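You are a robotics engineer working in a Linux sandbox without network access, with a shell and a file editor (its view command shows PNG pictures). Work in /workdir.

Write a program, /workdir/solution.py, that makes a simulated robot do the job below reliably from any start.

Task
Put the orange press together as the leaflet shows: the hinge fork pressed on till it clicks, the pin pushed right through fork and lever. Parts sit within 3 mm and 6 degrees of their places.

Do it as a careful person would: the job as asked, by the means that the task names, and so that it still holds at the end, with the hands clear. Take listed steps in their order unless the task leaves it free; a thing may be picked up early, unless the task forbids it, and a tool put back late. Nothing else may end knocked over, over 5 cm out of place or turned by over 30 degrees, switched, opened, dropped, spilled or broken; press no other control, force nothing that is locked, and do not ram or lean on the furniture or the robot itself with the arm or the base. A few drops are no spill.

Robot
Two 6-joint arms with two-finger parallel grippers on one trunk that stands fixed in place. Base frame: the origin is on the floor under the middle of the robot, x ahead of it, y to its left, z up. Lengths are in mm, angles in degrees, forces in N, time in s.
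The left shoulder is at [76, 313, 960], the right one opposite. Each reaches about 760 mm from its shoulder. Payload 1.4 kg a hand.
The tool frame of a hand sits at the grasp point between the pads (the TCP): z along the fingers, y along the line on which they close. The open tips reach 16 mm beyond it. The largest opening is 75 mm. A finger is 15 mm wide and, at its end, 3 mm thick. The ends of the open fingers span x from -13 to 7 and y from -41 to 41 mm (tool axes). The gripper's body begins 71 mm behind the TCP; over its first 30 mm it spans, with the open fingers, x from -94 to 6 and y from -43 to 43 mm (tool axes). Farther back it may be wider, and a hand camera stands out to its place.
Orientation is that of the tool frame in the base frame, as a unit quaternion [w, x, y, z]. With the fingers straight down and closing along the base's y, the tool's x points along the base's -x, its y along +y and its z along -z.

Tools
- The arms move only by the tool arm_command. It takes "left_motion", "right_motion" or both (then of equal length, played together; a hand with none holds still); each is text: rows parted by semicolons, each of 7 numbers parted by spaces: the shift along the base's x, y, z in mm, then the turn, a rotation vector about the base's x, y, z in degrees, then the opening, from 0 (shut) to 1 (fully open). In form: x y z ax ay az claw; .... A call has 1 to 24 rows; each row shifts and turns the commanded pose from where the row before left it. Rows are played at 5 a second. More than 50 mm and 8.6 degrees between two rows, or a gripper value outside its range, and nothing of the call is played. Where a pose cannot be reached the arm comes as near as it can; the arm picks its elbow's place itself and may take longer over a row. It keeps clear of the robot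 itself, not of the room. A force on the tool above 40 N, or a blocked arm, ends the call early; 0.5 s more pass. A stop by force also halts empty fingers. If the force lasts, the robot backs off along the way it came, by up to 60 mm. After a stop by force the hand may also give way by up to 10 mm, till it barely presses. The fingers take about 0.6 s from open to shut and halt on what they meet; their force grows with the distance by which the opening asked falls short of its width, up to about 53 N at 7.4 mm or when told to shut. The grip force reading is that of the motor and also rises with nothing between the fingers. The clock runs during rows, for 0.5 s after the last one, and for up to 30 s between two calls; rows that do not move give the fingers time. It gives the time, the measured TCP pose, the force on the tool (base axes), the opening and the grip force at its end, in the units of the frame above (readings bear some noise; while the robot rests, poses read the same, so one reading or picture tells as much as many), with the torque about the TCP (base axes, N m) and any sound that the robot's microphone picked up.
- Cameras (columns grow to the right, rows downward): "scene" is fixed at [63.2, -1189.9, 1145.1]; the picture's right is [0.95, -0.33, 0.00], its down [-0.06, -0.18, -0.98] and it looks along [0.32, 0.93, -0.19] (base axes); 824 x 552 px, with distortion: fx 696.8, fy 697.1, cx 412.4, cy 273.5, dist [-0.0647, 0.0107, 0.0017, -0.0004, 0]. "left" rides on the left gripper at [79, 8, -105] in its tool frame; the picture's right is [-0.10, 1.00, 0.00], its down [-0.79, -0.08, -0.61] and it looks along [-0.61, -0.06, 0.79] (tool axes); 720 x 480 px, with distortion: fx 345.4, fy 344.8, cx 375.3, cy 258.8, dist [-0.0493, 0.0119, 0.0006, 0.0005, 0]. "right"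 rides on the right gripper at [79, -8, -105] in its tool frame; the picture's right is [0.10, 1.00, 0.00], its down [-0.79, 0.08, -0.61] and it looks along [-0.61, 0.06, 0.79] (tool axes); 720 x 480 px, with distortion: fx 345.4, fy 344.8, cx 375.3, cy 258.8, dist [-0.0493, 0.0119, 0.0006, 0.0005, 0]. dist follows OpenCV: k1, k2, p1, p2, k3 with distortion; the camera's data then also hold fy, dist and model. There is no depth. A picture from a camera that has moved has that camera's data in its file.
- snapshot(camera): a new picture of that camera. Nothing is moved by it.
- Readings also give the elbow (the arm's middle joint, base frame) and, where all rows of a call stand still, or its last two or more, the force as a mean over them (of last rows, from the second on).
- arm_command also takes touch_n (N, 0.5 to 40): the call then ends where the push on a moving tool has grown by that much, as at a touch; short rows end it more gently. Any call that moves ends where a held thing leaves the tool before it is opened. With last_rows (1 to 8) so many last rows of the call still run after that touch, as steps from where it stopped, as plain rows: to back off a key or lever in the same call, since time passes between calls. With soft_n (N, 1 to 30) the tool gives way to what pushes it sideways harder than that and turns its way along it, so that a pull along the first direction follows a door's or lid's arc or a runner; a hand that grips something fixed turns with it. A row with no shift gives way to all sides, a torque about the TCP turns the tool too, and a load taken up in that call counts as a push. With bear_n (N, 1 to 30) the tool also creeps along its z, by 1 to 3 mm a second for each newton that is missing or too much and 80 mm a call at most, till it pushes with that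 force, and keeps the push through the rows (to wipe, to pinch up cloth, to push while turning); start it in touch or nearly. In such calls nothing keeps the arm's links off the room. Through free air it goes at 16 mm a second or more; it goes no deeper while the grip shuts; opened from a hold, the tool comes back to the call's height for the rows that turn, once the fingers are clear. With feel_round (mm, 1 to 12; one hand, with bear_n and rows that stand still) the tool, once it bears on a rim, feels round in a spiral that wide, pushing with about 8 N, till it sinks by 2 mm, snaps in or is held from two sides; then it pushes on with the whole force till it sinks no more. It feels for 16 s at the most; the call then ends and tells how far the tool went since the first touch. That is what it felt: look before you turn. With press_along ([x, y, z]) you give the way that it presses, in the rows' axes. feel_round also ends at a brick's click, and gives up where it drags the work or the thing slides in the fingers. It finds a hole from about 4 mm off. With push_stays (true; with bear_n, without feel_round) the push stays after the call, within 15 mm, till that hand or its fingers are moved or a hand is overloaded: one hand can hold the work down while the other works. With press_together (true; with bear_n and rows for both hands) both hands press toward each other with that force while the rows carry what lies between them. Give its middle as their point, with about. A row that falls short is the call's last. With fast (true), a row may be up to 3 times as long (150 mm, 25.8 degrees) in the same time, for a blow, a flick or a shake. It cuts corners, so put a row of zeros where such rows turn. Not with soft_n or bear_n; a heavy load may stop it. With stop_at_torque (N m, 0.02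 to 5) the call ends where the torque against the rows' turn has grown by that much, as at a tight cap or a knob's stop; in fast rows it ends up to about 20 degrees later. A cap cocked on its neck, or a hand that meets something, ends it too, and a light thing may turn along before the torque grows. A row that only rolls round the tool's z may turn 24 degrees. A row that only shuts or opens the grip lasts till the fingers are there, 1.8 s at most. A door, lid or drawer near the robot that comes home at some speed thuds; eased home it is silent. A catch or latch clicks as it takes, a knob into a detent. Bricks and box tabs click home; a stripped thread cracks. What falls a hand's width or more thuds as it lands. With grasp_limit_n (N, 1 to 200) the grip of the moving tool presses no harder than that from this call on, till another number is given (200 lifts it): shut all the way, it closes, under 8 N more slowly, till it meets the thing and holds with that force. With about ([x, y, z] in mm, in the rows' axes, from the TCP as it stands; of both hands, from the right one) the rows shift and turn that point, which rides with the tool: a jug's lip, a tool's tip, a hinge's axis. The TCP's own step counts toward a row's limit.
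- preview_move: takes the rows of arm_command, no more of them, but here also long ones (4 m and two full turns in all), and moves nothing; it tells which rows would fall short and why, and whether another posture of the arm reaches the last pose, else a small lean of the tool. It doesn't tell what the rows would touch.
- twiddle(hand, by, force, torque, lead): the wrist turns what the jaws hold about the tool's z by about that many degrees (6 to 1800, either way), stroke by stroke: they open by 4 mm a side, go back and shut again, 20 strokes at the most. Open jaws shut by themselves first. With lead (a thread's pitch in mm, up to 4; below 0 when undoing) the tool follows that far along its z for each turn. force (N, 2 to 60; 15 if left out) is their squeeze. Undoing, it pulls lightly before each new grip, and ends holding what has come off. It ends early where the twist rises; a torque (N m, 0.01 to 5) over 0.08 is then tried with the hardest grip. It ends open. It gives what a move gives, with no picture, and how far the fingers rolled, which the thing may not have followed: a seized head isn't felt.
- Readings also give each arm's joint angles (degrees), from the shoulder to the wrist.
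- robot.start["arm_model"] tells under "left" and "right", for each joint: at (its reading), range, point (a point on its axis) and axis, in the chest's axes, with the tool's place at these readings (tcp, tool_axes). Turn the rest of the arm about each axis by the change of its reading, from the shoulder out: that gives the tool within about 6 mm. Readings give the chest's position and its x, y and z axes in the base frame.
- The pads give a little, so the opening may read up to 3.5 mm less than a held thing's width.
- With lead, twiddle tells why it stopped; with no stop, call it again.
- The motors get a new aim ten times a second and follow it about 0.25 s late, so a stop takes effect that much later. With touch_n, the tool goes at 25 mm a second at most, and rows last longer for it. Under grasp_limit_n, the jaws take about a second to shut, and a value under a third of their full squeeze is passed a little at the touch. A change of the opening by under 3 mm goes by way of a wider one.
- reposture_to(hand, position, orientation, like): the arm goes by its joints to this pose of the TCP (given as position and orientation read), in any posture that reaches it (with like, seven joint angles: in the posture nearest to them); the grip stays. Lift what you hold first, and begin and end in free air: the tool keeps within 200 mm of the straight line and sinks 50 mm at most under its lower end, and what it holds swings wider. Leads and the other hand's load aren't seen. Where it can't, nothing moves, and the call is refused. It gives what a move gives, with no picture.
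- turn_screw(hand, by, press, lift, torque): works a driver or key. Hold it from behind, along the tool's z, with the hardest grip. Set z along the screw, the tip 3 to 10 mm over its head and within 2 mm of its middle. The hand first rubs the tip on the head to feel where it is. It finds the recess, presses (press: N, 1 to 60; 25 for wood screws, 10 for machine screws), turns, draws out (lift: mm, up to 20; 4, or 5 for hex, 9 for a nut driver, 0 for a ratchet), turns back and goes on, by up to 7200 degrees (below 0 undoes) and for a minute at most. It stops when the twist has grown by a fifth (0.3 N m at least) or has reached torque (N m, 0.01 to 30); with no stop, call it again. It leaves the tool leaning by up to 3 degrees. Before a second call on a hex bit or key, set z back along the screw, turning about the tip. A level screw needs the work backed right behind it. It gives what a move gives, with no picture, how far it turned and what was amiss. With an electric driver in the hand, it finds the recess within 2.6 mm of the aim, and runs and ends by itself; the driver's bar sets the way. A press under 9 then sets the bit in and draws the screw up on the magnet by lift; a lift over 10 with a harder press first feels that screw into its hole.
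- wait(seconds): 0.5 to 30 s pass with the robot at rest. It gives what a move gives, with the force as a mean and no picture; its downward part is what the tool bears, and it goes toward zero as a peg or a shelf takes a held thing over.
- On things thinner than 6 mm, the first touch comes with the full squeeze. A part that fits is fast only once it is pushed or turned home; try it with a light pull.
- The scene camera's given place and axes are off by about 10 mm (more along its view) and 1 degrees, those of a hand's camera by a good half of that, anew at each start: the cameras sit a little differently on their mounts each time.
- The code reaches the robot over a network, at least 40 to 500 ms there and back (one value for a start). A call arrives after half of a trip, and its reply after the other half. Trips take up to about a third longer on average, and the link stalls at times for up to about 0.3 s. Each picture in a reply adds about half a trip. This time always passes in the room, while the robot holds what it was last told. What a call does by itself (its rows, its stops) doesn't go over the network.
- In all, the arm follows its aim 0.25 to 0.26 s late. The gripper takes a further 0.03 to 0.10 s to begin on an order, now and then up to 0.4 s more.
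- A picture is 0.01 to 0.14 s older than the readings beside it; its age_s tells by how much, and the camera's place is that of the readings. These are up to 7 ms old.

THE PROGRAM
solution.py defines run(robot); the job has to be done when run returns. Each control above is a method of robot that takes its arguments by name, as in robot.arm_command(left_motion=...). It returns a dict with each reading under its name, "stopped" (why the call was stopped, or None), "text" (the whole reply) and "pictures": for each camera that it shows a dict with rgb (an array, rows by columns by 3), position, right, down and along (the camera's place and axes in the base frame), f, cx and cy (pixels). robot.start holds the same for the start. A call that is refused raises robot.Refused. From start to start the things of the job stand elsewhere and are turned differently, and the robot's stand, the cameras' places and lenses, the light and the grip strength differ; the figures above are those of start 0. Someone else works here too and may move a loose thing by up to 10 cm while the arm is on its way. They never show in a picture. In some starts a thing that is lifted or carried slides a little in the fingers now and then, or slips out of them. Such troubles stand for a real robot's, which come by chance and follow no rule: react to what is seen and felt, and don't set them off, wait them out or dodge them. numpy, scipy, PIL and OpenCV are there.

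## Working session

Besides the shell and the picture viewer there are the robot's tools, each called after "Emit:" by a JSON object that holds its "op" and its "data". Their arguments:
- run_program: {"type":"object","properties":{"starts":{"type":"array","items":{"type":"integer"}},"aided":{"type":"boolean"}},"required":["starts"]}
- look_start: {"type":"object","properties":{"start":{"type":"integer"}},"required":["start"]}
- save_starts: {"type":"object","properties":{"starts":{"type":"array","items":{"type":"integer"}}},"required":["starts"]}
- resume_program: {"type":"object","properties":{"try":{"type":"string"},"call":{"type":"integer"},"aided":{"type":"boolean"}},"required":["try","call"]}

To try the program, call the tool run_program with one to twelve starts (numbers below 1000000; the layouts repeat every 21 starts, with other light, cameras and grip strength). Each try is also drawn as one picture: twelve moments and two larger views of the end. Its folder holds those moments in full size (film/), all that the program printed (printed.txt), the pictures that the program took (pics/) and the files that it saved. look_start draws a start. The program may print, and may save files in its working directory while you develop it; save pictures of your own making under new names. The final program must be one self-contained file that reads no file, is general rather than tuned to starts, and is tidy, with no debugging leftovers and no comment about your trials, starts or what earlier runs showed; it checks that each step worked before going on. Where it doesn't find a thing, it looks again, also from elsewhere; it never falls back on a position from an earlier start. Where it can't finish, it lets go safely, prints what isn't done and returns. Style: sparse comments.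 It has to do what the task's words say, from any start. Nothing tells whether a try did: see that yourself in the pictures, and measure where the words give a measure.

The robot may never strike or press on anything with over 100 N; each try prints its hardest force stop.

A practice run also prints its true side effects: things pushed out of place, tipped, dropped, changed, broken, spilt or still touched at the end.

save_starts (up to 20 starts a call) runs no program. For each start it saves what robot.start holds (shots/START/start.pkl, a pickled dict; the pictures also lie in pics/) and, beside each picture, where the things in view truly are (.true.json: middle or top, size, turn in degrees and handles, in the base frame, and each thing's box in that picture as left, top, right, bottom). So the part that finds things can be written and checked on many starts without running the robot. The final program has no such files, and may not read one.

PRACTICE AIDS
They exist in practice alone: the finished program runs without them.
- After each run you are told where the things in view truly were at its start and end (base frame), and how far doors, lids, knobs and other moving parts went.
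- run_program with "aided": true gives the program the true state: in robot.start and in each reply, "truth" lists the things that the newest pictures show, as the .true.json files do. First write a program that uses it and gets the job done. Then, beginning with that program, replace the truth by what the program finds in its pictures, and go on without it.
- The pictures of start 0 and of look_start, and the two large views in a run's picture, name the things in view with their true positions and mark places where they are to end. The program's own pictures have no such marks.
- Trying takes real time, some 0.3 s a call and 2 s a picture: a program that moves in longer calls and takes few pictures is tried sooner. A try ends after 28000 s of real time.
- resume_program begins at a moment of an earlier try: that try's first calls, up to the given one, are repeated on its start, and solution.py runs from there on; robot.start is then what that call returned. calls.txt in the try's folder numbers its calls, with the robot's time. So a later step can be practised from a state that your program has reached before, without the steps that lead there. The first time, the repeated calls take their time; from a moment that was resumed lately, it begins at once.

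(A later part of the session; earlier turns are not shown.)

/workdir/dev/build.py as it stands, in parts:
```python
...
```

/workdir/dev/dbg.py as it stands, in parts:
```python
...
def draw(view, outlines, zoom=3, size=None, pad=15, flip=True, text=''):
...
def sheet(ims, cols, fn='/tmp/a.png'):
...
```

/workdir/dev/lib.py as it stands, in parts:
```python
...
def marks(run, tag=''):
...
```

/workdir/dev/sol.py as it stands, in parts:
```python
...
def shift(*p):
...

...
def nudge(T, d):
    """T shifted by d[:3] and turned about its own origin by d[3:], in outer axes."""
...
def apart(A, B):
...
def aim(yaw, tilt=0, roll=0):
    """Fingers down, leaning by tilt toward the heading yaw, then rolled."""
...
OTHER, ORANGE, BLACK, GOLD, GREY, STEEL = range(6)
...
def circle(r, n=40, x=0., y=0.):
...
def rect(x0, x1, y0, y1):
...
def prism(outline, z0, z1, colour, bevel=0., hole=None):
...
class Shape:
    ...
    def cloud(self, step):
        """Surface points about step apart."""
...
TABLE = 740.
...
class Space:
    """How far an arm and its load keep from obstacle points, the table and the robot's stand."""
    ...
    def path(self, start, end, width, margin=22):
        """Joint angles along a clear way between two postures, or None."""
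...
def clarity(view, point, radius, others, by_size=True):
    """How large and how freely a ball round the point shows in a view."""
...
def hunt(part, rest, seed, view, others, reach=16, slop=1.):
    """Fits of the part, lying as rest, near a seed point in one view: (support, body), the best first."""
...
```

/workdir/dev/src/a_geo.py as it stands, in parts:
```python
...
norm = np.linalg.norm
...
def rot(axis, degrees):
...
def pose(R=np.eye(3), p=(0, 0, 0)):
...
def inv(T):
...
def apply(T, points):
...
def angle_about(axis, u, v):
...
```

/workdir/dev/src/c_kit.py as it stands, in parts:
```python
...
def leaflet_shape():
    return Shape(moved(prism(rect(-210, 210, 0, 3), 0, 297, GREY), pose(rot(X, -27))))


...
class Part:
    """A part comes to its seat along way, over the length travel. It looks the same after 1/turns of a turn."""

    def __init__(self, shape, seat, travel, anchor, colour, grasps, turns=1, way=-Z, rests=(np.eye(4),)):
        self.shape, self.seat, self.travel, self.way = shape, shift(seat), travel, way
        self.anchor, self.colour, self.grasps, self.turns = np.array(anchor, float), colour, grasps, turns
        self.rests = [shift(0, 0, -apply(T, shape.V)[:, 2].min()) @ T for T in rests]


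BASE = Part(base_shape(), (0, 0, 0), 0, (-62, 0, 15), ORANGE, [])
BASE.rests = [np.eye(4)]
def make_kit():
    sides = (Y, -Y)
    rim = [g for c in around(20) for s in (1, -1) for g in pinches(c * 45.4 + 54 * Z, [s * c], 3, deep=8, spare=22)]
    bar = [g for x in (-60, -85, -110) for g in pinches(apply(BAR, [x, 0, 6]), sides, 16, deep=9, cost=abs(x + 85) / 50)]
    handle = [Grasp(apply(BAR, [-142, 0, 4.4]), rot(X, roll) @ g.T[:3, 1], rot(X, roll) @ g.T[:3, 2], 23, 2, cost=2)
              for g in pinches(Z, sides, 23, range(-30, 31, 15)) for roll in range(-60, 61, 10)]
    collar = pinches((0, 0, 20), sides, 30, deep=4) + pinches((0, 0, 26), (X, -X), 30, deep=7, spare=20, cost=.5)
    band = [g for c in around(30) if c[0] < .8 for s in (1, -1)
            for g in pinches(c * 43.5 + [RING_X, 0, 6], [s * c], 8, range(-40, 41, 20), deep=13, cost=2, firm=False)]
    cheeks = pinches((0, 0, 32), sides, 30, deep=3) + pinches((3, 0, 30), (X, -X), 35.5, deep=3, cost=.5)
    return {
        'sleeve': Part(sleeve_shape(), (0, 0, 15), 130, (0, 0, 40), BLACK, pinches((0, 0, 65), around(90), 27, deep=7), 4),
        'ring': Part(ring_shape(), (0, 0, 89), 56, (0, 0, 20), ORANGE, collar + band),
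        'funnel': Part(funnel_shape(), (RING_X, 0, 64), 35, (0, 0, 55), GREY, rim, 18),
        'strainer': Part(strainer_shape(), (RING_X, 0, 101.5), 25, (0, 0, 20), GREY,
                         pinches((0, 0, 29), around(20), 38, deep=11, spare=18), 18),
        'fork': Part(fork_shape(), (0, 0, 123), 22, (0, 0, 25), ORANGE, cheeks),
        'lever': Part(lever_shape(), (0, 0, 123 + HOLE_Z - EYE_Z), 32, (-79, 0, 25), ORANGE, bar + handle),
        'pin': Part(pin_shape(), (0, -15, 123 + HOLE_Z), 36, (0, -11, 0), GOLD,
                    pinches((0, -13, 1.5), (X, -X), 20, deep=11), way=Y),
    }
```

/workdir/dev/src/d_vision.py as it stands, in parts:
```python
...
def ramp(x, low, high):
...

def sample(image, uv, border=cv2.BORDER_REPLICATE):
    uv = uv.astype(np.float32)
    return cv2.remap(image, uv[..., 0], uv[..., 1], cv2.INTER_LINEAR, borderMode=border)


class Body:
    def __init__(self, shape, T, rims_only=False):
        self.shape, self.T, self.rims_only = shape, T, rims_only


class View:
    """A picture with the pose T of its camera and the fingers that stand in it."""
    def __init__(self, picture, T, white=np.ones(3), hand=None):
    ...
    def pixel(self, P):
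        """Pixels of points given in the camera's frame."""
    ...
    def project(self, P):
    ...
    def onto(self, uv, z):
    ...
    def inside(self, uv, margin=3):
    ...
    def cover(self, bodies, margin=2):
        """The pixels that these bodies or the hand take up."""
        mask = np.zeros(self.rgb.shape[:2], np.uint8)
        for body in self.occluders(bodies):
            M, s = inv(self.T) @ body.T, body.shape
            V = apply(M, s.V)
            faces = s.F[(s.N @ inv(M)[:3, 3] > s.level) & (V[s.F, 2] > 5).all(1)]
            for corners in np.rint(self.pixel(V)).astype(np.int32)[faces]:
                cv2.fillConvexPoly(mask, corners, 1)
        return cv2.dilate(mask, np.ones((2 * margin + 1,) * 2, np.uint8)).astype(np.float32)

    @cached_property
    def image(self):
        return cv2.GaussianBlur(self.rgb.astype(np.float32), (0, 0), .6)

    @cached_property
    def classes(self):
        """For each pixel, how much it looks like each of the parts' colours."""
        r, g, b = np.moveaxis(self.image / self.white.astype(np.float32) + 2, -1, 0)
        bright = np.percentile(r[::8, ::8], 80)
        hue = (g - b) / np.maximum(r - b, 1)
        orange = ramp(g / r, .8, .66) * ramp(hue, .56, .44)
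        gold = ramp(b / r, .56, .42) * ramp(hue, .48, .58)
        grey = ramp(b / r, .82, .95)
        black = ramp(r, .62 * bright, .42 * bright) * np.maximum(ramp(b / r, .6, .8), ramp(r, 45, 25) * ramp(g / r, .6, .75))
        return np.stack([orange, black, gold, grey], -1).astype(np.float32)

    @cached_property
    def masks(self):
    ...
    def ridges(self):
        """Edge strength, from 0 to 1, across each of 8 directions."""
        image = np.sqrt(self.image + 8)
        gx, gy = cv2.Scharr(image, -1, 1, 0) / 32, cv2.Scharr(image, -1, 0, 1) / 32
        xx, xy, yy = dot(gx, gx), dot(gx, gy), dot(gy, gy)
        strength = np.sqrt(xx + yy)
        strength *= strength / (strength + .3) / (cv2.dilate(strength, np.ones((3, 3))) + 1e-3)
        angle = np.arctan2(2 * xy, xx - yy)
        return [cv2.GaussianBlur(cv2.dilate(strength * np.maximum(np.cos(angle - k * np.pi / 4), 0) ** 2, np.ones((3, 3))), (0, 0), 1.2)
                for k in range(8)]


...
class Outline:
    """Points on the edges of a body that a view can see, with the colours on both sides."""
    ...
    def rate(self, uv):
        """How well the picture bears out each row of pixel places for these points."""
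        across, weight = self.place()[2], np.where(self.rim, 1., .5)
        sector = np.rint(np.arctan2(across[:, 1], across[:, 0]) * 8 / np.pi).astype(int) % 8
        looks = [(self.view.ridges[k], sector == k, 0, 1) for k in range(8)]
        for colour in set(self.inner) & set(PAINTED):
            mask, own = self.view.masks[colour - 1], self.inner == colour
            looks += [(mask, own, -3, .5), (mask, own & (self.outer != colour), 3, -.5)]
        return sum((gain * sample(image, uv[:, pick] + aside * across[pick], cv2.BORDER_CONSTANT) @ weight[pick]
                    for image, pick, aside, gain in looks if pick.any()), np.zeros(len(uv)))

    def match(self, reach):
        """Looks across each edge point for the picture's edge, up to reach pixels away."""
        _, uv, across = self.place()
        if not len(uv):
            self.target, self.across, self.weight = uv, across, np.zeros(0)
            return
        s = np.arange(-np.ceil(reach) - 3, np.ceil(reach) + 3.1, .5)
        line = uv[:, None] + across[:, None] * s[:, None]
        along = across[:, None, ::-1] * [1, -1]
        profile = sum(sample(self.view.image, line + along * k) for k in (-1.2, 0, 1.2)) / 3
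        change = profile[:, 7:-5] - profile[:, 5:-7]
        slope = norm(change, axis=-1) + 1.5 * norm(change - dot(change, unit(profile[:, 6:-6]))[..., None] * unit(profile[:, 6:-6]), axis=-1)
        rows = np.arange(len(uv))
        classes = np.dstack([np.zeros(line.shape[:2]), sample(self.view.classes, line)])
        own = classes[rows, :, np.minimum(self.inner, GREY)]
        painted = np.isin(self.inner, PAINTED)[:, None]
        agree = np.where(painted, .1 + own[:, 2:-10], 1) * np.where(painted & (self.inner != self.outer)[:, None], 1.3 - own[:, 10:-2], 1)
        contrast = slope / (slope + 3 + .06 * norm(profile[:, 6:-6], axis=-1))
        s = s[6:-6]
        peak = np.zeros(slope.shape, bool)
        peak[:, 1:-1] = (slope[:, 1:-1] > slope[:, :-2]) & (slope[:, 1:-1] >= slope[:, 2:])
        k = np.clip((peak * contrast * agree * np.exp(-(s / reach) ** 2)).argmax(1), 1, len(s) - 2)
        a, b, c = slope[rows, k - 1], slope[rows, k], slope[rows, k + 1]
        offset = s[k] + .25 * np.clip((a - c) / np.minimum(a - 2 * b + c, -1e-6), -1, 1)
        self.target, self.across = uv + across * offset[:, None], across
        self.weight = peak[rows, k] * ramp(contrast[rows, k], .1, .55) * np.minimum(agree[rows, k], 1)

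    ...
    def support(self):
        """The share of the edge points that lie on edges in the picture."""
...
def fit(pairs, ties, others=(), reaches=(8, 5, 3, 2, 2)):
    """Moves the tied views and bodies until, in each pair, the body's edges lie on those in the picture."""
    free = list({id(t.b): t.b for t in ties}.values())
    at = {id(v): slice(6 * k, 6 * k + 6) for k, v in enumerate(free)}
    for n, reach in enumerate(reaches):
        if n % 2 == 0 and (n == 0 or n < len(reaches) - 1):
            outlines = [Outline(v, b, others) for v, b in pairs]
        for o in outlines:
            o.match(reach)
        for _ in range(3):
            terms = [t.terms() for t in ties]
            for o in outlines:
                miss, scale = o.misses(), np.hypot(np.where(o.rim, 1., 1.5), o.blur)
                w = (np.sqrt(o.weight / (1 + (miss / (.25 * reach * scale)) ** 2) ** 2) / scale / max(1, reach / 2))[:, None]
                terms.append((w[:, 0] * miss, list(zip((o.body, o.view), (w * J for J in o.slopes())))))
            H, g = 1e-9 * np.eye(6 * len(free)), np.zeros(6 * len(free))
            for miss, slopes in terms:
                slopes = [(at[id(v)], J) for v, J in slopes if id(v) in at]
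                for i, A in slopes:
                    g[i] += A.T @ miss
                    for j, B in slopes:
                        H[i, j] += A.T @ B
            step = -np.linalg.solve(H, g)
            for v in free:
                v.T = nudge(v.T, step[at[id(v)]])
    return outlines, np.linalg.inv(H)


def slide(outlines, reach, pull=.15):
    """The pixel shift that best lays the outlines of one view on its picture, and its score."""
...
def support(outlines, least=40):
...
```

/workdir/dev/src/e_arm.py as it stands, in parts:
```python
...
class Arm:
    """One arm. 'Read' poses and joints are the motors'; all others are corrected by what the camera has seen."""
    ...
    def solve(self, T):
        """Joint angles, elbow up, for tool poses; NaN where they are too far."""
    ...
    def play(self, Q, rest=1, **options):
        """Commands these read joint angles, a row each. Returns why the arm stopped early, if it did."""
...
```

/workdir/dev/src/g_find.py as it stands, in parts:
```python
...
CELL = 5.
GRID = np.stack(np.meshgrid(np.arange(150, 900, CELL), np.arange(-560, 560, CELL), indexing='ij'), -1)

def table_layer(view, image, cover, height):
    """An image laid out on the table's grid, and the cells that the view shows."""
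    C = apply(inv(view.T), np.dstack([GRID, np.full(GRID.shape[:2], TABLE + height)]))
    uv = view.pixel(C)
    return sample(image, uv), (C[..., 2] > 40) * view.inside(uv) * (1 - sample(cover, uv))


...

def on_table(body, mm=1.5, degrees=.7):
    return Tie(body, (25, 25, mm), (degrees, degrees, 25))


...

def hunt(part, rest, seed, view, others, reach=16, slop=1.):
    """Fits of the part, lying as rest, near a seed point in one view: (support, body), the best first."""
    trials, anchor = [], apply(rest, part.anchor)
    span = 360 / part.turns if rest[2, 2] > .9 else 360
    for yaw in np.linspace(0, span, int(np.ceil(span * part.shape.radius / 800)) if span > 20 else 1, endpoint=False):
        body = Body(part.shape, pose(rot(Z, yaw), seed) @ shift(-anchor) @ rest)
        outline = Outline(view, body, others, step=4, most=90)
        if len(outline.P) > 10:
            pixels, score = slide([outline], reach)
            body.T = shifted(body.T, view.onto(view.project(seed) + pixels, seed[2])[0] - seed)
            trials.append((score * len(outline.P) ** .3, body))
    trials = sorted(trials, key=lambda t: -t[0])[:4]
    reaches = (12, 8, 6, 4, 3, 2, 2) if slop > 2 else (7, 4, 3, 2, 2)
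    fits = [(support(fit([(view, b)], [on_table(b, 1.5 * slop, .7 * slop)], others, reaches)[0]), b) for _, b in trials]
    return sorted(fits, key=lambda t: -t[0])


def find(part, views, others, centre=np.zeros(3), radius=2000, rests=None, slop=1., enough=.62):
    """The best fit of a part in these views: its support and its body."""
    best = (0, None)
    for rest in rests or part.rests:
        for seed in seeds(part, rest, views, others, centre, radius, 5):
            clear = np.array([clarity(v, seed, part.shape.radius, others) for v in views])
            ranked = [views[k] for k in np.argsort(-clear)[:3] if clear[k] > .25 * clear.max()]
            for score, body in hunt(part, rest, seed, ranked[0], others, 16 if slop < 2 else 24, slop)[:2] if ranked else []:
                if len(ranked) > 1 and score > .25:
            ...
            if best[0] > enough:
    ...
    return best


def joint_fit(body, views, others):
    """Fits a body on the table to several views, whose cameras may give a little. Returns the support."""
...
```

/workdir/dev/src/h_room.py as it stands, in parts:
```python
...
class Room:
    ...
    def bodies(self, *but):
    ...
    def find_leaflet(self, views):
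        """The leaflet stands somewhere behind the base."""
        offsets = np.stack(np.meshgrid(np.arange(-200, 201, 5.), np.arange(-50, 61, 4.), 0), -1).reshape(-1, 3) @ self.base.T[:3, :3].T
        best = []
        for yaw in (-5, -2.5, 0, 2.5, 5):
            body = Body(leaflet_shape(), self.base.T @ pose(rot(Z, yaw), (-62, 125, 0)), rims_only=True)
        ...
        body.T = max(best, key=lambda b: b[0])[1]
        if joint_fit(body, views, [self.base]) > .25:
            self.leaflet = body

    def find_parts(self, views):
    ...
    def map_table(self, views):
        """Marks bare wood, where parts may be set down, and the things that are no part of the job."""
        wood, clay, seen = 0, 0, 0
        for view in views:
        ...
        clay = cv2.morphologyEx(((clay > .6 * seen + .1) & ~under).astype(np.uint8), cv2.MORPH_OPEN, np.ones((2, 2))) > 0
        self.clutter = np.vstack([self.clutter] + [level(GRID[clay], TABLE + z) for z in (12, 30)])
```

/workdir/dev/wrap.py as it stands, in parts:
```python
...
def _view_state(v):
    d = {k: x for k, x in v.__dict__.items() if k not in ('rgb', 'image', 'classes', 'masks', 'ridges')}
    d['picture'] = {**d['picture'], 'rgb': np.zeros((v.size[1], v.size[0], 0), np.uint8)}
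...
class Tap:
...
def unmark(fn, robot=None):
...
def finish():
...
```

View /tmp/a.png

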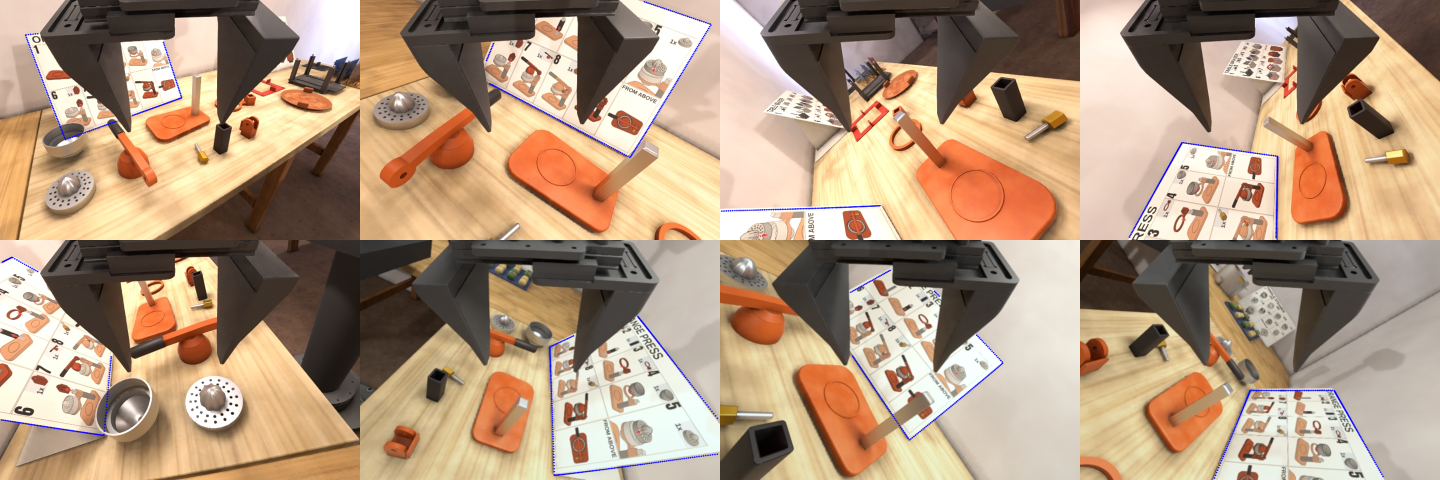

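```bash
cd /workdir/dev; python - <<'EOF'
p='/workdir/dev/src/c_kit.py'
s=open(p).read()
s=s.replace("prism(rect(-210, 210, 0, 3), 0, 297, GREY), pose(rot(X, -27))","prism(rect(-210, 210, 0, 2), 0, 306, GREY), pose(rot(X, -30))")
s=s.replace("def __init__(self, shape, seat, travel, anchor, colour, grasps, turns=1, way=-Z, rests=(np.eye(4),)):","def __init__(self, shape, seat, travel, blob, grasps, turns=1, way=-Z, rests=(np.eye(4),)):")
s=s.replace("self.anchor, self.colour, self.grasps, self.turns = np.array(anchor, float), colour, grasps, turns","self.colour, self.size, self.anchor = blob[0], blob[1], np.array(blob[2], float)\n        self.grasps, self.turns = grasps, turns")
s=s.replace('''It looks the same after 1/turns of a turn."""''','''It looks the same after 1/turns of a turn.
    blob is the colour, size and place of the patch by which it is spotted."""''')
for a,b in (("(-62, 0, 15), ORANGE","(ORANGE, 130, (-62, 0, 15))"),("(0, 0, 40), BLACK","(BLACK, 30, (0, 0, 40))"),("(0, 0, 20), ORANGE","(ORANGE, 32, (0, 0, 20))"),("(0, 0, 55), GREY","(GREY, 85, (0, 0, 50))"),("(0, 0, 20), GREY","(GREY, 85, (0, 0, 20))"),("(0, 0, 25), ORANGE","(ORANGE, 34, (0, 0, 25))"),("(-79, 0, 25), ORANGE","(ORANGE, 65, (-79, 0, 25))"),("(0, -11, 0), GOLD","(GOLD, 22, (0, -11, 0))")):
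    assert a in s,a
    s=s.replace(a,b,1)
open(p,'w').write(s)
p='/workdir/dev/src/d_vision.py'
s=open(p).read()
s=s.replace('''    @cached_property
    def ridges(self):''','''    @cached_property
    def light(self):
        return ramp(self.image[..., 0] / np.percentile(self.image[::8, ::8, 0], 80), .4, .55).astype(np.float32)

    @cached_property
    def wood(self):
        return self.light * (1 - np.maximum(self.masks[ORANGE - 1], self.masks[GREY - 1]))

    @cached_property
    def ridges(self):''')
open(p,'w').write(s)
p='/workdir/dev/wrap.py'
s=open(p).read()
s=s.replace("'masks', 'ridges')","'masks', 'ridges', 'light', 'wood')")
open(p,'w').write(s)
p='/workdir/dev/src/g_find.py'
s=open(p).read()
a=s.index("def table_layer"); b=s.index("def on_table")
s=s[:a]+'''def table_layers(views, images, others, height, margin=2):
    """Images of each view laid out on the table's grid and averaged, and how many views show each cell."""
    total, count = 0, 0
    for view in views:
        C = apply(inv(view.T), np.dstack([GRID, np.full(GRID.shape[:2], TABLE + height)]))
        uv = view.pixel(C)
        shown = ((C[..., 2] > 40) * view.inside(uv) * (1 - sample(view.cover(others, margin), uv)))
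        total, count = total + np.array([sample(image, uv) * shown for image in images(view)]), count + shown
    return total / (count + .01), count


def seeds(part, rest, views, others, centre, radius, count):
    """Places where the views agree on a patch of the part's colour and size with wood round it."""
    def blur(layer, mm):
        return cv2.GaussianBlur(layer * weight, (0, 0), mm / CELL) / (cv2.GaussianBlur(weight, (0, 0), mm / CELL) + .15)

    height = apply(rest, part.anchor)[2]
    (colour, wood), seen = table_layers(views, lambda v: (v.masks[part.colour - 1], v.wood), others, height)
    weight = seen / (seen + .25 * len(views) ** .5)
    score = (blur(colour, part.size / 3.5) - blur(colour, part.size)) * ramp(blur(wood, part.size + 15), .1, .45)
    score *= norm(GRID - centre[:2], axis=2) < radius
    found = []
    while len(found) < count and score.max() > .06:
        found.append(GRID.reshape(-1, 2)[score.argmax()])
        score *= norm(GRID - found[-1], axis=2) > max(part.size * .7, 22)
    return [np.r_[p, TABLE + height] for p in found]


'''+s[b:]
open(p,'w').write(s)
p='/workdir/dev/src/h_room.py'
s=open(p).read()
a=s.index("        wood, clay, seen = 0, 0, 0"); b=s.index("        self.clutter = np.vstack([self.clutter]")
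s=s[:a]+'''        (wood, clay), _ = table_layers(views, lambda v: (v.wood, v.light * v.masks[ORANGE - 1]), self.bodies(), 0, 5)
        under = cKDTree(np.vstack([apply(b.T, b.shape.cloud(8))[:, :2] for b in self.parts.values()] or [[0, 0]])).query(GRID)[0] < 25
        self.bare = (wood > .5) | under
        clay = cv2.morphologyEx(((clay > .6) & ~under).astype(np.uint8), cv2.MORPH_OPEN, np.ones((2, 2))) > 0
'''+s[b:]
s=s.replace("for yaw in (-5, -2.5, 0, 2.5, 5):","for yaw in np.arange(-8, 9, 2):").replace("np.arange(-200, 201, 5.), np.arange(-50, 61, 4.)","np.arange(-180, 181, 5.), np.arange(-50, 61, 4.)")
s=s.replace("if joint_fit(body, views, [self.base]) > .25:","if joint_fit(body, views, [self.base]) > .4:")
open(p,'w').write(s)
p='/workdir/dev/src/a_geo.py'
s=open(p).read()
open(p,'w').write(s)
EOF
python build.py lib; cat > tfind.py <<'EOF'
import os; os.environ['OPENBLAS_NUM_THREADS']='1'
exec(open('/workdir/dev/lib.py').read())
cv2.setNumThreads(1)
_find=find
def find(part,*a,**k):
    t=time.time(); s,b=_find(part,*a,**k)
    if b is not None: print('   %.2f (%.0f,%.0f,%.0f) %.1fs'%(s,*apply(b.T,b.shape.middle)[:2],np.degrees(angle_about(Z,X,b.T[:3,0])),time.time()-t),end=';')
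    else: print('   none',end=';')
    return s,b
ims=[]
for r in sys.argv[1:]:
    room,V=unmark(marks(r,'survey_')[0]); room.kit=make_kit()
    for v in V: v.rgb
    t=time.time()
    for v in V: v.ridges, v.masks
    print(r,'prep %.1f'%(time.time()-t)); t=time.time()
    room.find_leaflet(V); print(' leaflet',None if room.leaflet is None else (inv(room.base.T)@room.leaflet.T)[:2,3],'%.1f'%(time.time()-t))
    room.find_parts(V); print(); t=time.time(); room.map_table(V); print(' map %.1f'%(time.time()-t))
    im=np.dstack([room.bare*200]*3).astype(np.uint8)
    for P,c in [(room.clutter,(0,0,255))]+[(apply(b.T,b.shape.cloud(4)),(255,100,0)) for b in room.bodies()]:
        ij=np.rint((P[:,:2]-GRID[0,0])/CELL).astype(int); ok=((ij>=0)&(ij<GRID.shape[:2])).all(1); im[ij[ok,0],ij[ok,1]]=c
    ims.append(cv2.resize(im[::-1,::-1],None,fx=2,fy=2,interpolation=0))
sheet(ims,3)
EOF
python tfind.py 009_start0 009_start14 009_start19
```

```text
1261 lines
009_start0 prep 3.6
 leaflet [-166.9   122.71] 4.7
   0.89 (534,166,-175) 1.6s;   0.89 (600,-248,-115) 1.7s;   0.82 (647,288,-0) 0.7s;   0.84 (519,295,-1) 0.5s;   0.79 (459,-39,-3) 1.4s;   0.84 (463,-146,3) 1.0s;   0.74 (473,15,-106) 0.8s;
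 map 0.4
009_start14 prep 1.7
 leaflet [-83.53 141.69] 4.8
   0.77 (467,41,129) 1.2s;   0.92 (292,-331,172) 1.9s;   0.77 (651,-35,-3) 0.5s;   0.84 (599,218,12) 0.5s;   0.86 (409,-30,70) 0.8s;   0.86 (329,-99,20) 0.8s;   0.77 (206,-176,-106) 0.7s;
 map 0.4
009_start19 prep 1.6
 leaflet [ 43.94 123.61] 4.3
   0.91 (512,85,165) 1.6s;   0.73 (562,-350,179) 1.7s;   0.81 (733,123,-7) 0.5s;   0.85 (449,243,-7) 0.4s;   0.84 (453,-187,33) 0.7s;   0.86 (463,-255,70) 0.8s;   0.52 (406,-154,-86) 1.9s;
 map 0.3
```

View /tmp/a.png

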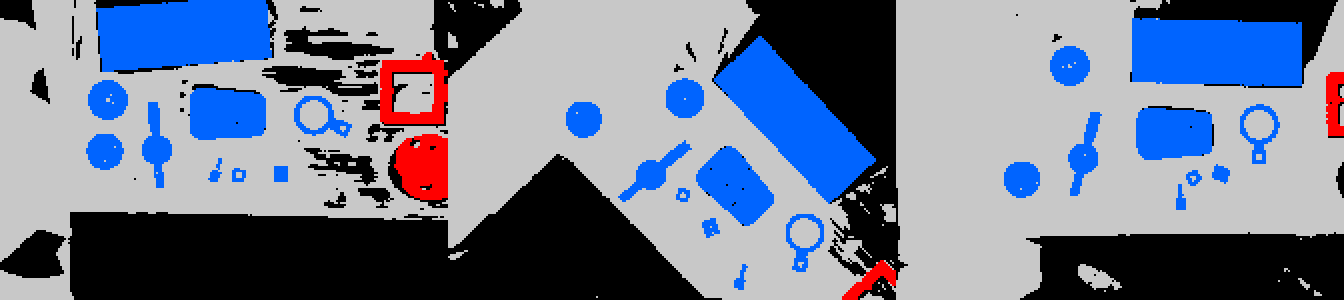

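```bash
cd /workdir/dev; cat > /tmp/t.py <<'EOF'
exec(open('/workdir/dev/lib.py').read())
room,V=unmark(marks('009_start19','survey_')[0]); room.kit=make_kit()
room.find_leaflet(V); room.find_parts(V)
ims=[]
for n in ('pin','ring'):
    b=room.parts.pop(n); p=room.kit[n]; others=room.bodies()
    seed=seeds(p,p.rests[0],V,others,np.zeros(3),2000,5)[0]
    clear=np.array([clarity(v,seed,p.shape.radius,others) for v in V]); print(seed,clear)
    for k in np.argsort(-clear)[:4]:
        r=hunt(p,p.rests[0],seed,V[k],others)
        print(k,[(round(s,2),round(np.degrees(angle_about(Z,X,b.T[:3,0])))) for s,b in r])
        o=Outline(V[k],r[0][1],others); o.match(2); ims.append(draw(V[k],[o],size=300,pad=40,text='%d %.2f'%(k,r[0][0])))
    room.parts[n]=b
sheet(ims,4)
EOF
python /tmp/t.py
```

```text
[ 390.   -155.    749.01] [0.57 0.66 0.68 0.   1.16 0.   1.19 0.   0.   0.88 0.   0.48 0.41 0.   0.17 0.   0.95]
6 [(np.float64(0.66), -86), (np.float64(0.45), 101), (np.float64(0.4), -97), (np.float64(0.32), 75)]
4 [(np.float64(0.69), -86), (np.float64(0.61), 98), (np.float64(0.38), 79), (np.float64(0.36), -98)]
16 [(np.float64(0.4), 104), (np.float64(0.37), -85), (np.float64(0.31), 83), (np.float64(0.22), 2)]
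9 [(np.float64(0.49), -86), (np.float64(0.48), 100), (np.float64(0.44), 83), (np.float64(0.37), -94)]
[ 510. -345.  760.] [0.28 0.03 0.36 0.01 0.   0.16 0.01 0.   0.   0.72 0.89 0.01 0.   0.99 0.31 1.23 0.01]
15 [(np.float64(0.72), 171), (np.float64(0.7), 179), (np.float64(0.22), -173), (np.float64(0.19), 162)]
13 [(np.float64(0.76), 178), (np.float64(0.74), 171), (np.float64(0.68), -175), (np.float64(0.37), -95)]
10 [(np.float64(0.74), 179), (np.float64(0.73), 171), (np.float64(0.68), 166), (np.float64(0.65), -172)]
9 [(np.float64(0.78), 171), (np.float64(0.76), 167), (np.float64(0.76), 179), (np.float64(0.65), -173)]
```

View /tmp/a.png

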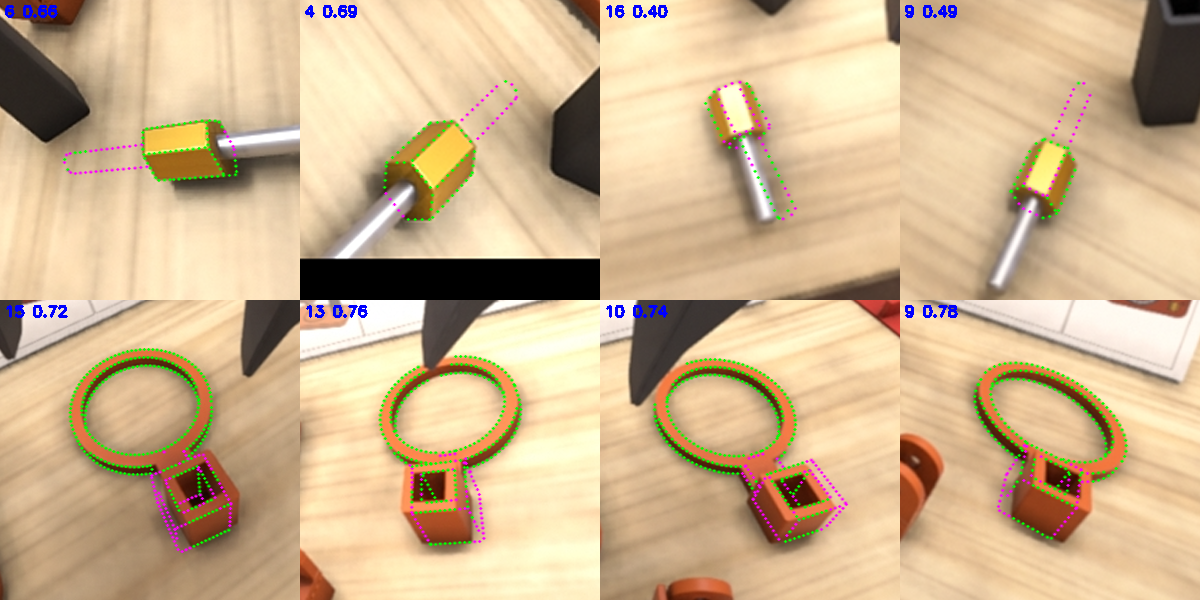

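```bash
cd /workdir/dev; python - <<'EOF'
p='/workdir/dev/src/g_find.py'
s=open(p).read()
a=s.index("def hunt("); b=s.index("def find(")
s=s[:a]+'''def hunt(part, rest, seed, view, others, slop=1.):
    """Fits of the part, lying as rest, near a seed point in one view: (support, body), the best first."""
    def trial(yaw, at, reach):
        body = Body(part.shape, pose(rot(Z, yaw), at) @ shift(-apply(rest, part.anchor)) @ rest)
        outline = Outline(view, body, others, step=4, most=90)
        pixels, score = slide([outline], reach) if len(outline.P) > 10 else (0, 0)
        return score * len(outline.P) ** .3, yaw, view.onto(view.project(at) + pixels, at[2])[0], body

    span = 360 / part.turns if rest[2, 2] > .9 else 360
    step = span / np.ceil(span / min(900 / part.shape.radius, 15)) if span > 20 else span
    trials = sorted((trial(yaw, seed, 16 if slop < 2 else 24) for yaw in np.arange(0, span - 1, step)), key=lambda t: -t[0])
    fits, tried = [], []
    for _, yaw, at, _ in trials:
        if len(fits) < 3 and all(abs((yaw - other + span / 2) % span - span / 2) > 1.5 * step for other in tried):
            tried.append(yaw)
            _, yaw, at, _ = max((trial(yaw + d * step, at, 8) for d in np.arange(-2, 3) / 4 * (span > 20)), key=lambda t: t[0])
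            body = Body(part.shape, pose(rot(Z, yaw), at) @ shift(-apply(rest, part.anchor)) @ rest)
            reaches = (12, 8, 6, 4, 3, 2, 2) if slop > 2 else (7, 4, 3, 2, 2)
            fits.append((support(fit([(view, body)], [on_table(body, 1.5 * slop, .7 * slop)], others, reaches)[0]), body))
    return sorted(fits, key=lambda t: -t[0])


'''+s[b:]
s=s.replace("hunt(part, rest, seed, ranked[0], others, 16 if slop < 2 else 24, slop)","hunt(part, rest, seed, ranked[0], others, slop)")
s=s.replace("view.onto(view.project(at) + pixels, at[2])[0], body","view.onto(view.project(at) + pixels, at[2])[0]").replace("for _, yaw, at, _ in trials","for _, yaw, at in trials").replace("_, yaw, at, _ = max(","_, yaw, at = max(")
s=s.replace("for d in np.arange(-2, 3) / 4 * (span > 20))","for d in (np.arange(-2, 3) / 4 if span > 20 else [0]))")
open(p,'w').write(s)
p='/workdir/dev/src/d_vision.py'
s=open(p).read()
s=s.replace("(miss / (.25 * reach * scale))","(miss / ((.45 * reach - .4) * scale))")
s=s.replace("return self.light * (1 - np.maximum(self.masks[ORANGE - 1], self.masks[GREY - 1]))","return self.light * (1 - np.maximum(self.masks[ORANGE - 1], self.masks[GREY - 1] * (self.image.max(2) < 245)))")
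open(p,'w').write(s)
EOF
python build.py lib; python tfind.py 009_start0 009_start14 009_start19
```

```text
1266 lines
009_start0 prep 3.7
 leaflet [-167.36  122.42] 4.1
   0.89 (534,166,-175) 1.6s;   0.89 (600,-248,-115) 1.9s;   0.82 (647,288,1) 0.7s;   0.84 (519,295,-0) 0.4s;   0.80 (459,-39,87) 1.2s;   0.83 (463,-146,3) 1.2s;   0.74 (473,15,-106) 0.7s;
 map 0.3
009_start14 prep 1.4
 leaflet [-83.29 139.67] 4.4
   0.76 (467,41,129) 2.0s;   0.93 (292,-331,172) 2.4s;   0.78 (651,-35,3) 0.6s;   0.84 (599,218,8) 0.5s;   0.86 (409,-30,70) 0.7s;   0.85 (329,-99,20) 1.0s;   0.77 (206,-176,-106) 0.7s;
 map 0.3
009_start19 prep 1.7
 leaflet [ 43.84 120.61] 5.6
   0.91 (512,85,165) 2.2s;   0.91 (562,-348,175) 2.2s;   0.82 (733,123,-12) 0.5s;   0.85 (449,243,-10) 0.5s;   0.84 (453,-187,33) 0.8s;   0.86 (463,-255,70) 0.8s;   0.73 (370,-157,94) 0.8s;
 map 0.2
```

```bash
cd /workdir/dev; python - <<'EOF'
p='/workdir/dev/src/d_vision.py'
s=open(p).read()
s=s.replace('''def sample(image, uv, border=cv2.BORDER_REPLICATE):
    uv = uv.astype(np.float32)
    return cv2.remap(image, uv[..., 0], uv[..., 1], cv2.INTER_LINEAR, borderMode=border)
''','''def sample(image, uv, border=cv2.BORDER_REPLICATE):
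    return cv2.remap(image, uv.astype(np.float32), None, cv2.INTER_LINEAR, borderMode=border).astype(np.float32)


def packed(shares):
    return (np.clip(shares, 0, 1) * 255).astype(np.uint8)


def share(image, uv, border=cv2.BORDER_REPLICATE):
    return sample(image, uv, border) / 255
''')
s=s.replace("return cv2.dilate(mask, np.ones((2 * margin + 1,) * 2, np.uint8)).astype(np.float32)","return cv2.dilate(mask, np.ones((2 * margin + 1,) * 2, np.uint8))").replace("cv2.fillConvexPoly(mask, corners, 1)","cv2.fillConvexPoly(mask, corners, 255)")
s=s.replace("return cv2.GaussianBlur(self.rgb.astype(np.float32), (0, 0), .6)","return cv2.GaussianBlur(np.ascontiguousarray(self.rgb, np.uint8), (0, 0), .6)")
s=s.replace("return np.stack([orange, black, gold, grey], -1).astype(np.float32)","return packed(np.stack([orange, black, gold, grey], -1))")
s=s.replace('''    @cached_property
    def light(self):
        return ramp(self.image[..., 0] / np.percentile(self.image[::8, ::8, 0], 80), .4, .55).astype(np.float32)
''','''    @cached_property
    def light(self):
        return packed(ramp(self.image[..., 0] / np.percentile(self.image[::8, ::8, 0], 80), .4, .55))
''').replace("return self.light * (1 - np.maximum(self.masks[ORANGE - 1], self.masks[GREY - 1] * (self.image.max(2) < 245)))","return np.minimum(self.light, 255 - np.maximum(self.masks[ORANGE - 1], self.masks[GREY - 1] * (self.image.max(2) < 245)))")
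s=s.replace("image = np.sqrt(self.image + 8)","image = np.sqrt(self.image + np.float32(8))")
s=s.replace('''        return [cv2.GaussianBlur(cv2.dilate(strength * np.maximum(np.cos(angle - k * np.pi / 4), 0) ** 2, np.ones((3, 3))), (0, 0), 1.2)
                for k in range(8)]''','''        layers = [packed(strength * np.maximum(np.cos(angle - k * np.pi / 4), 0) ** 2) for k in range(8)]
        return [cv2.GaussianBlur(cv2.dilate(layer, np.ones((3, 3))), (0, 0), 1.2) for layer in layers]''')
s=s.replace("gain * sample(image, uv[:, pick]","gain * share(image, uv[:, pick]").replace("sample(self.view.classes, line)","share(self.view.classes, line)")
open(p,'w').write(s)
p='/workdir/dev/src/g_find.py'
s=open(p).read()
s=s.replace("(1 - sample(view.cover","(1 - share(view.cover").replace("[sample(image, uv) * shown","[share(image, uv) * shown")
open(p,'w').write(s)
p='/workdir/dev/src/h_room.py'
s=open(p).read()
s=s.replace("v.light * v.masks[ORANGE - 1]","np.minimum(v.light, v.masks[ORANGE - 1])")
open(p,'w').write(s)
EOF
cat > x3.py <<'EOF'

H = np.radians([.2, .4, .45, .25, .2, .25])
def run(robot):
    robot = Tap(robot); a = Arm(robot, 'right'); rng = np.random.default_rng(0); out = []
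    for T0 in (pose(aim(20, 20), (420, -150, 960)), pose(aim(5, 45), (560, -250, 960))):
        q0 = a.solve(T0)[0]
        a.play(Space(a, np.zeros((1, 3))).path(a.q, q0, 75)[1::2].tolist() + [q0], 2)
        for mode in ('plain', 'kick', 'dither', 'dither2'):
            errs = []
            for k in range(6):
                T = nudge(T0, np.r_[rng.normal(size=3) * 2, np.radians(rng.normal(size=3) * .5)]); q = a.solve(T)[0]
                row = []
                for it in range(4):
                    c = a.solve(a.command)[0]; e = q - a.q
                    if mode == 'plain': a.play([c + e], 1)
                    elif mode == 'kick':
                        s = np.sign(e) * (np.abs(e) > np.radians(.03))
                        a.play([np.where(s * (c - a.q) > .6 * H, c + e, np.where(s == 0, c, q + s * .7 * H))], 1)
                    else:
                        c = q if it == 0 else c + e * .8
                        amp = (1.5, -1.3, 1.1, -.9, .7) if mode == 'dither' else (1.1, 1.1, -.95, -.95, .8, .8, -.65, -.65)
                        a.play([c + H * x for x in amp] + [c], 1)
                    row.append(apart(a.read, T)[0]); out.append((mode, it, q, a.solve(a.command)[0], a.q))
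                errs.append(row)
            print(mode, np.mean(errs, 0), np.max(errs, 0))
    pickle.dump(out, open('out.pkl', 'wb')); finish()
EOF
python build.py x3.py;  python tfind.py 009_start0
```

```text
1273 lines
009_start0 prep 1.8
 leaflet [-167.37  122.41] 5.3
   0.89 (534,166,-175) 1.6s;   0.90 (600,-248,-115) 1.9s;   0.83 (647,288,2) 0.5s;   0.84 (519,295,-0) 0.3s;   0.80 (459,-39,87) 1.0s;   0.84 (463,-146,3) 1.0s;   0.74 (473,15,-106) 0.8s;
 map 0.3
```

Emit:
{"op": "run_program", "data": {"starts": [1]}}

```text
start 1: the program ran to its end; ended at 315 s after 194 calls; force stops 0; side effects: none; picture: runs/010_start1/film.png
truly, at the start (base frame, mm): column sleeve middle [254.0, -203.0, 777.0], turned 14.0 degrees; ring bracket middle [468.0, -287.0, 757.0], turned -135.0 degrees; juice funnel middle [622.0, 306.0, 771.0], turned 6.0 degrees; cone strainer middle [316.0, 342.0, 765.0], turned -29.0 degrees; press lever middle [388.0, 176.0, 774.0], turned 162.0 degrees; hinge pin middle [279.0, -75.0, 749.0], turned 5.0 degrees; hinge fork middle [265.0, -349.0, 768.0], turned 167.0 degrees; orange press base middle [465.0, -48.0, 812.0], turned -90.0 degrees; orange press leaflet middle [699.0, 26.0, 873.0], turned -89.0 degrees; clay griddle middle [340.0, -530.0, 755.0], turned -70.0 degrees
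truly, at the end (base frame, mm): column sleeve middle [254.0, -203.0, 777.0], turned 14.0 degrees; ring bracket middle [468.0, -287.0, 757.0], turned -135.0 degrees; juice funnel middle [622.0, 306.0, 771.0], turned 6.0 degrees; cone strainer middle [316.0, 342.0, 765.0], turned -29.0 degrees; press lever middle [388.0, 176.0, 774.0], turned 162.0 degrees; hinge pin middle [279.0, -75.0, 749.0], turned 5.0 degrees; hinge fork middle [265.0, -349.0, 768.0], turned 167.0 degrees; orange press base middle [465.0, -48.0, 812.0], turned -90.0 degrees; orange press leaflet middle [699.0, 26.0, 873.0], turned -89.0 degrees; pot frame middle [525.0, -510.0, 750.0], turned -90.0 degrees; clay griddle middle [340.0, -530.0, 755.0], turned -70.0 degrees
plain [2.21 1.06 0.87 1.14] [3.78 1.75 1.32 1.72]
kick [1.34 1.16 1.35 1.85] [2.1  2.24 2.74 2.96]
dither [0.95 1.64 1.3  1.49] [1.48 2.89 1.82 2.57]
dither2 [1.48 1.18 0.89 1.13] [2.68 1.71 1.19 1.75]
plain [2.75 1.19 1.   1.3 ] [6.5  2.08 2.51 3.42]
kick [2.51 1.57 2.46 1.97] [4.58 2.76 6.94 3.96]
dither [2.71 1.85 2.15 1.65] [3.28 3.88 3.06 2.99]
dither2 [1.75 1.61 1.37 1.02] [3.56 3.37 2.14 1.74]
```

```bash
cd /workdir/dev; cat > /tmp/t.py <<'EOF'
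import pickle, numpy as np
np.set_printoptions(precision=2,suppress=True,linewidth=200)
o=pickle.load(open('/workdir/runs/010_start1/out.pkl','rb'))
import cv2
im=np.full((800,1200,3),255,np.uint8)
for j in range(6):
    ox,oy=200+400*(j%3),200+400*(j//3)
    cv2.line(im,(ox-190,oy),(ox+190,oy),(200,200,200)); cv2.line(im,(ox,oy-190),(ox,oy+190),(200,200,200))
    for g in (-.5,.5): cv2.line(im,(int(ox+g*150),oy-190),(int(ox+g*150),oy+190),(230,230,230)); cv2.line(im,(ox-190,int(oy+g*150)),(ox+190,int(oy+g*150)),(230,230,230))
    cv2.line(im,(ox-190,oy+190),(ox+190,oy-190),(230,230,230))
    for k,(a,b) in enumerate(zip(o,o[1:])):
        if b[0] in('plain','kick'):
            x=np.degrees(b[3]-a[4])[j]; y=np.degrees(b[4]-a[4])[j]
            cv2.circle(im,(int(ox+x*150),int(oy-y*150)),3,(255,0,0) if k<96 else (0,0,255),-1)
cv2.imwrite('/tmp/a.png',im)
EOF
python /tmp/t.py
```

```text
(no output)
```

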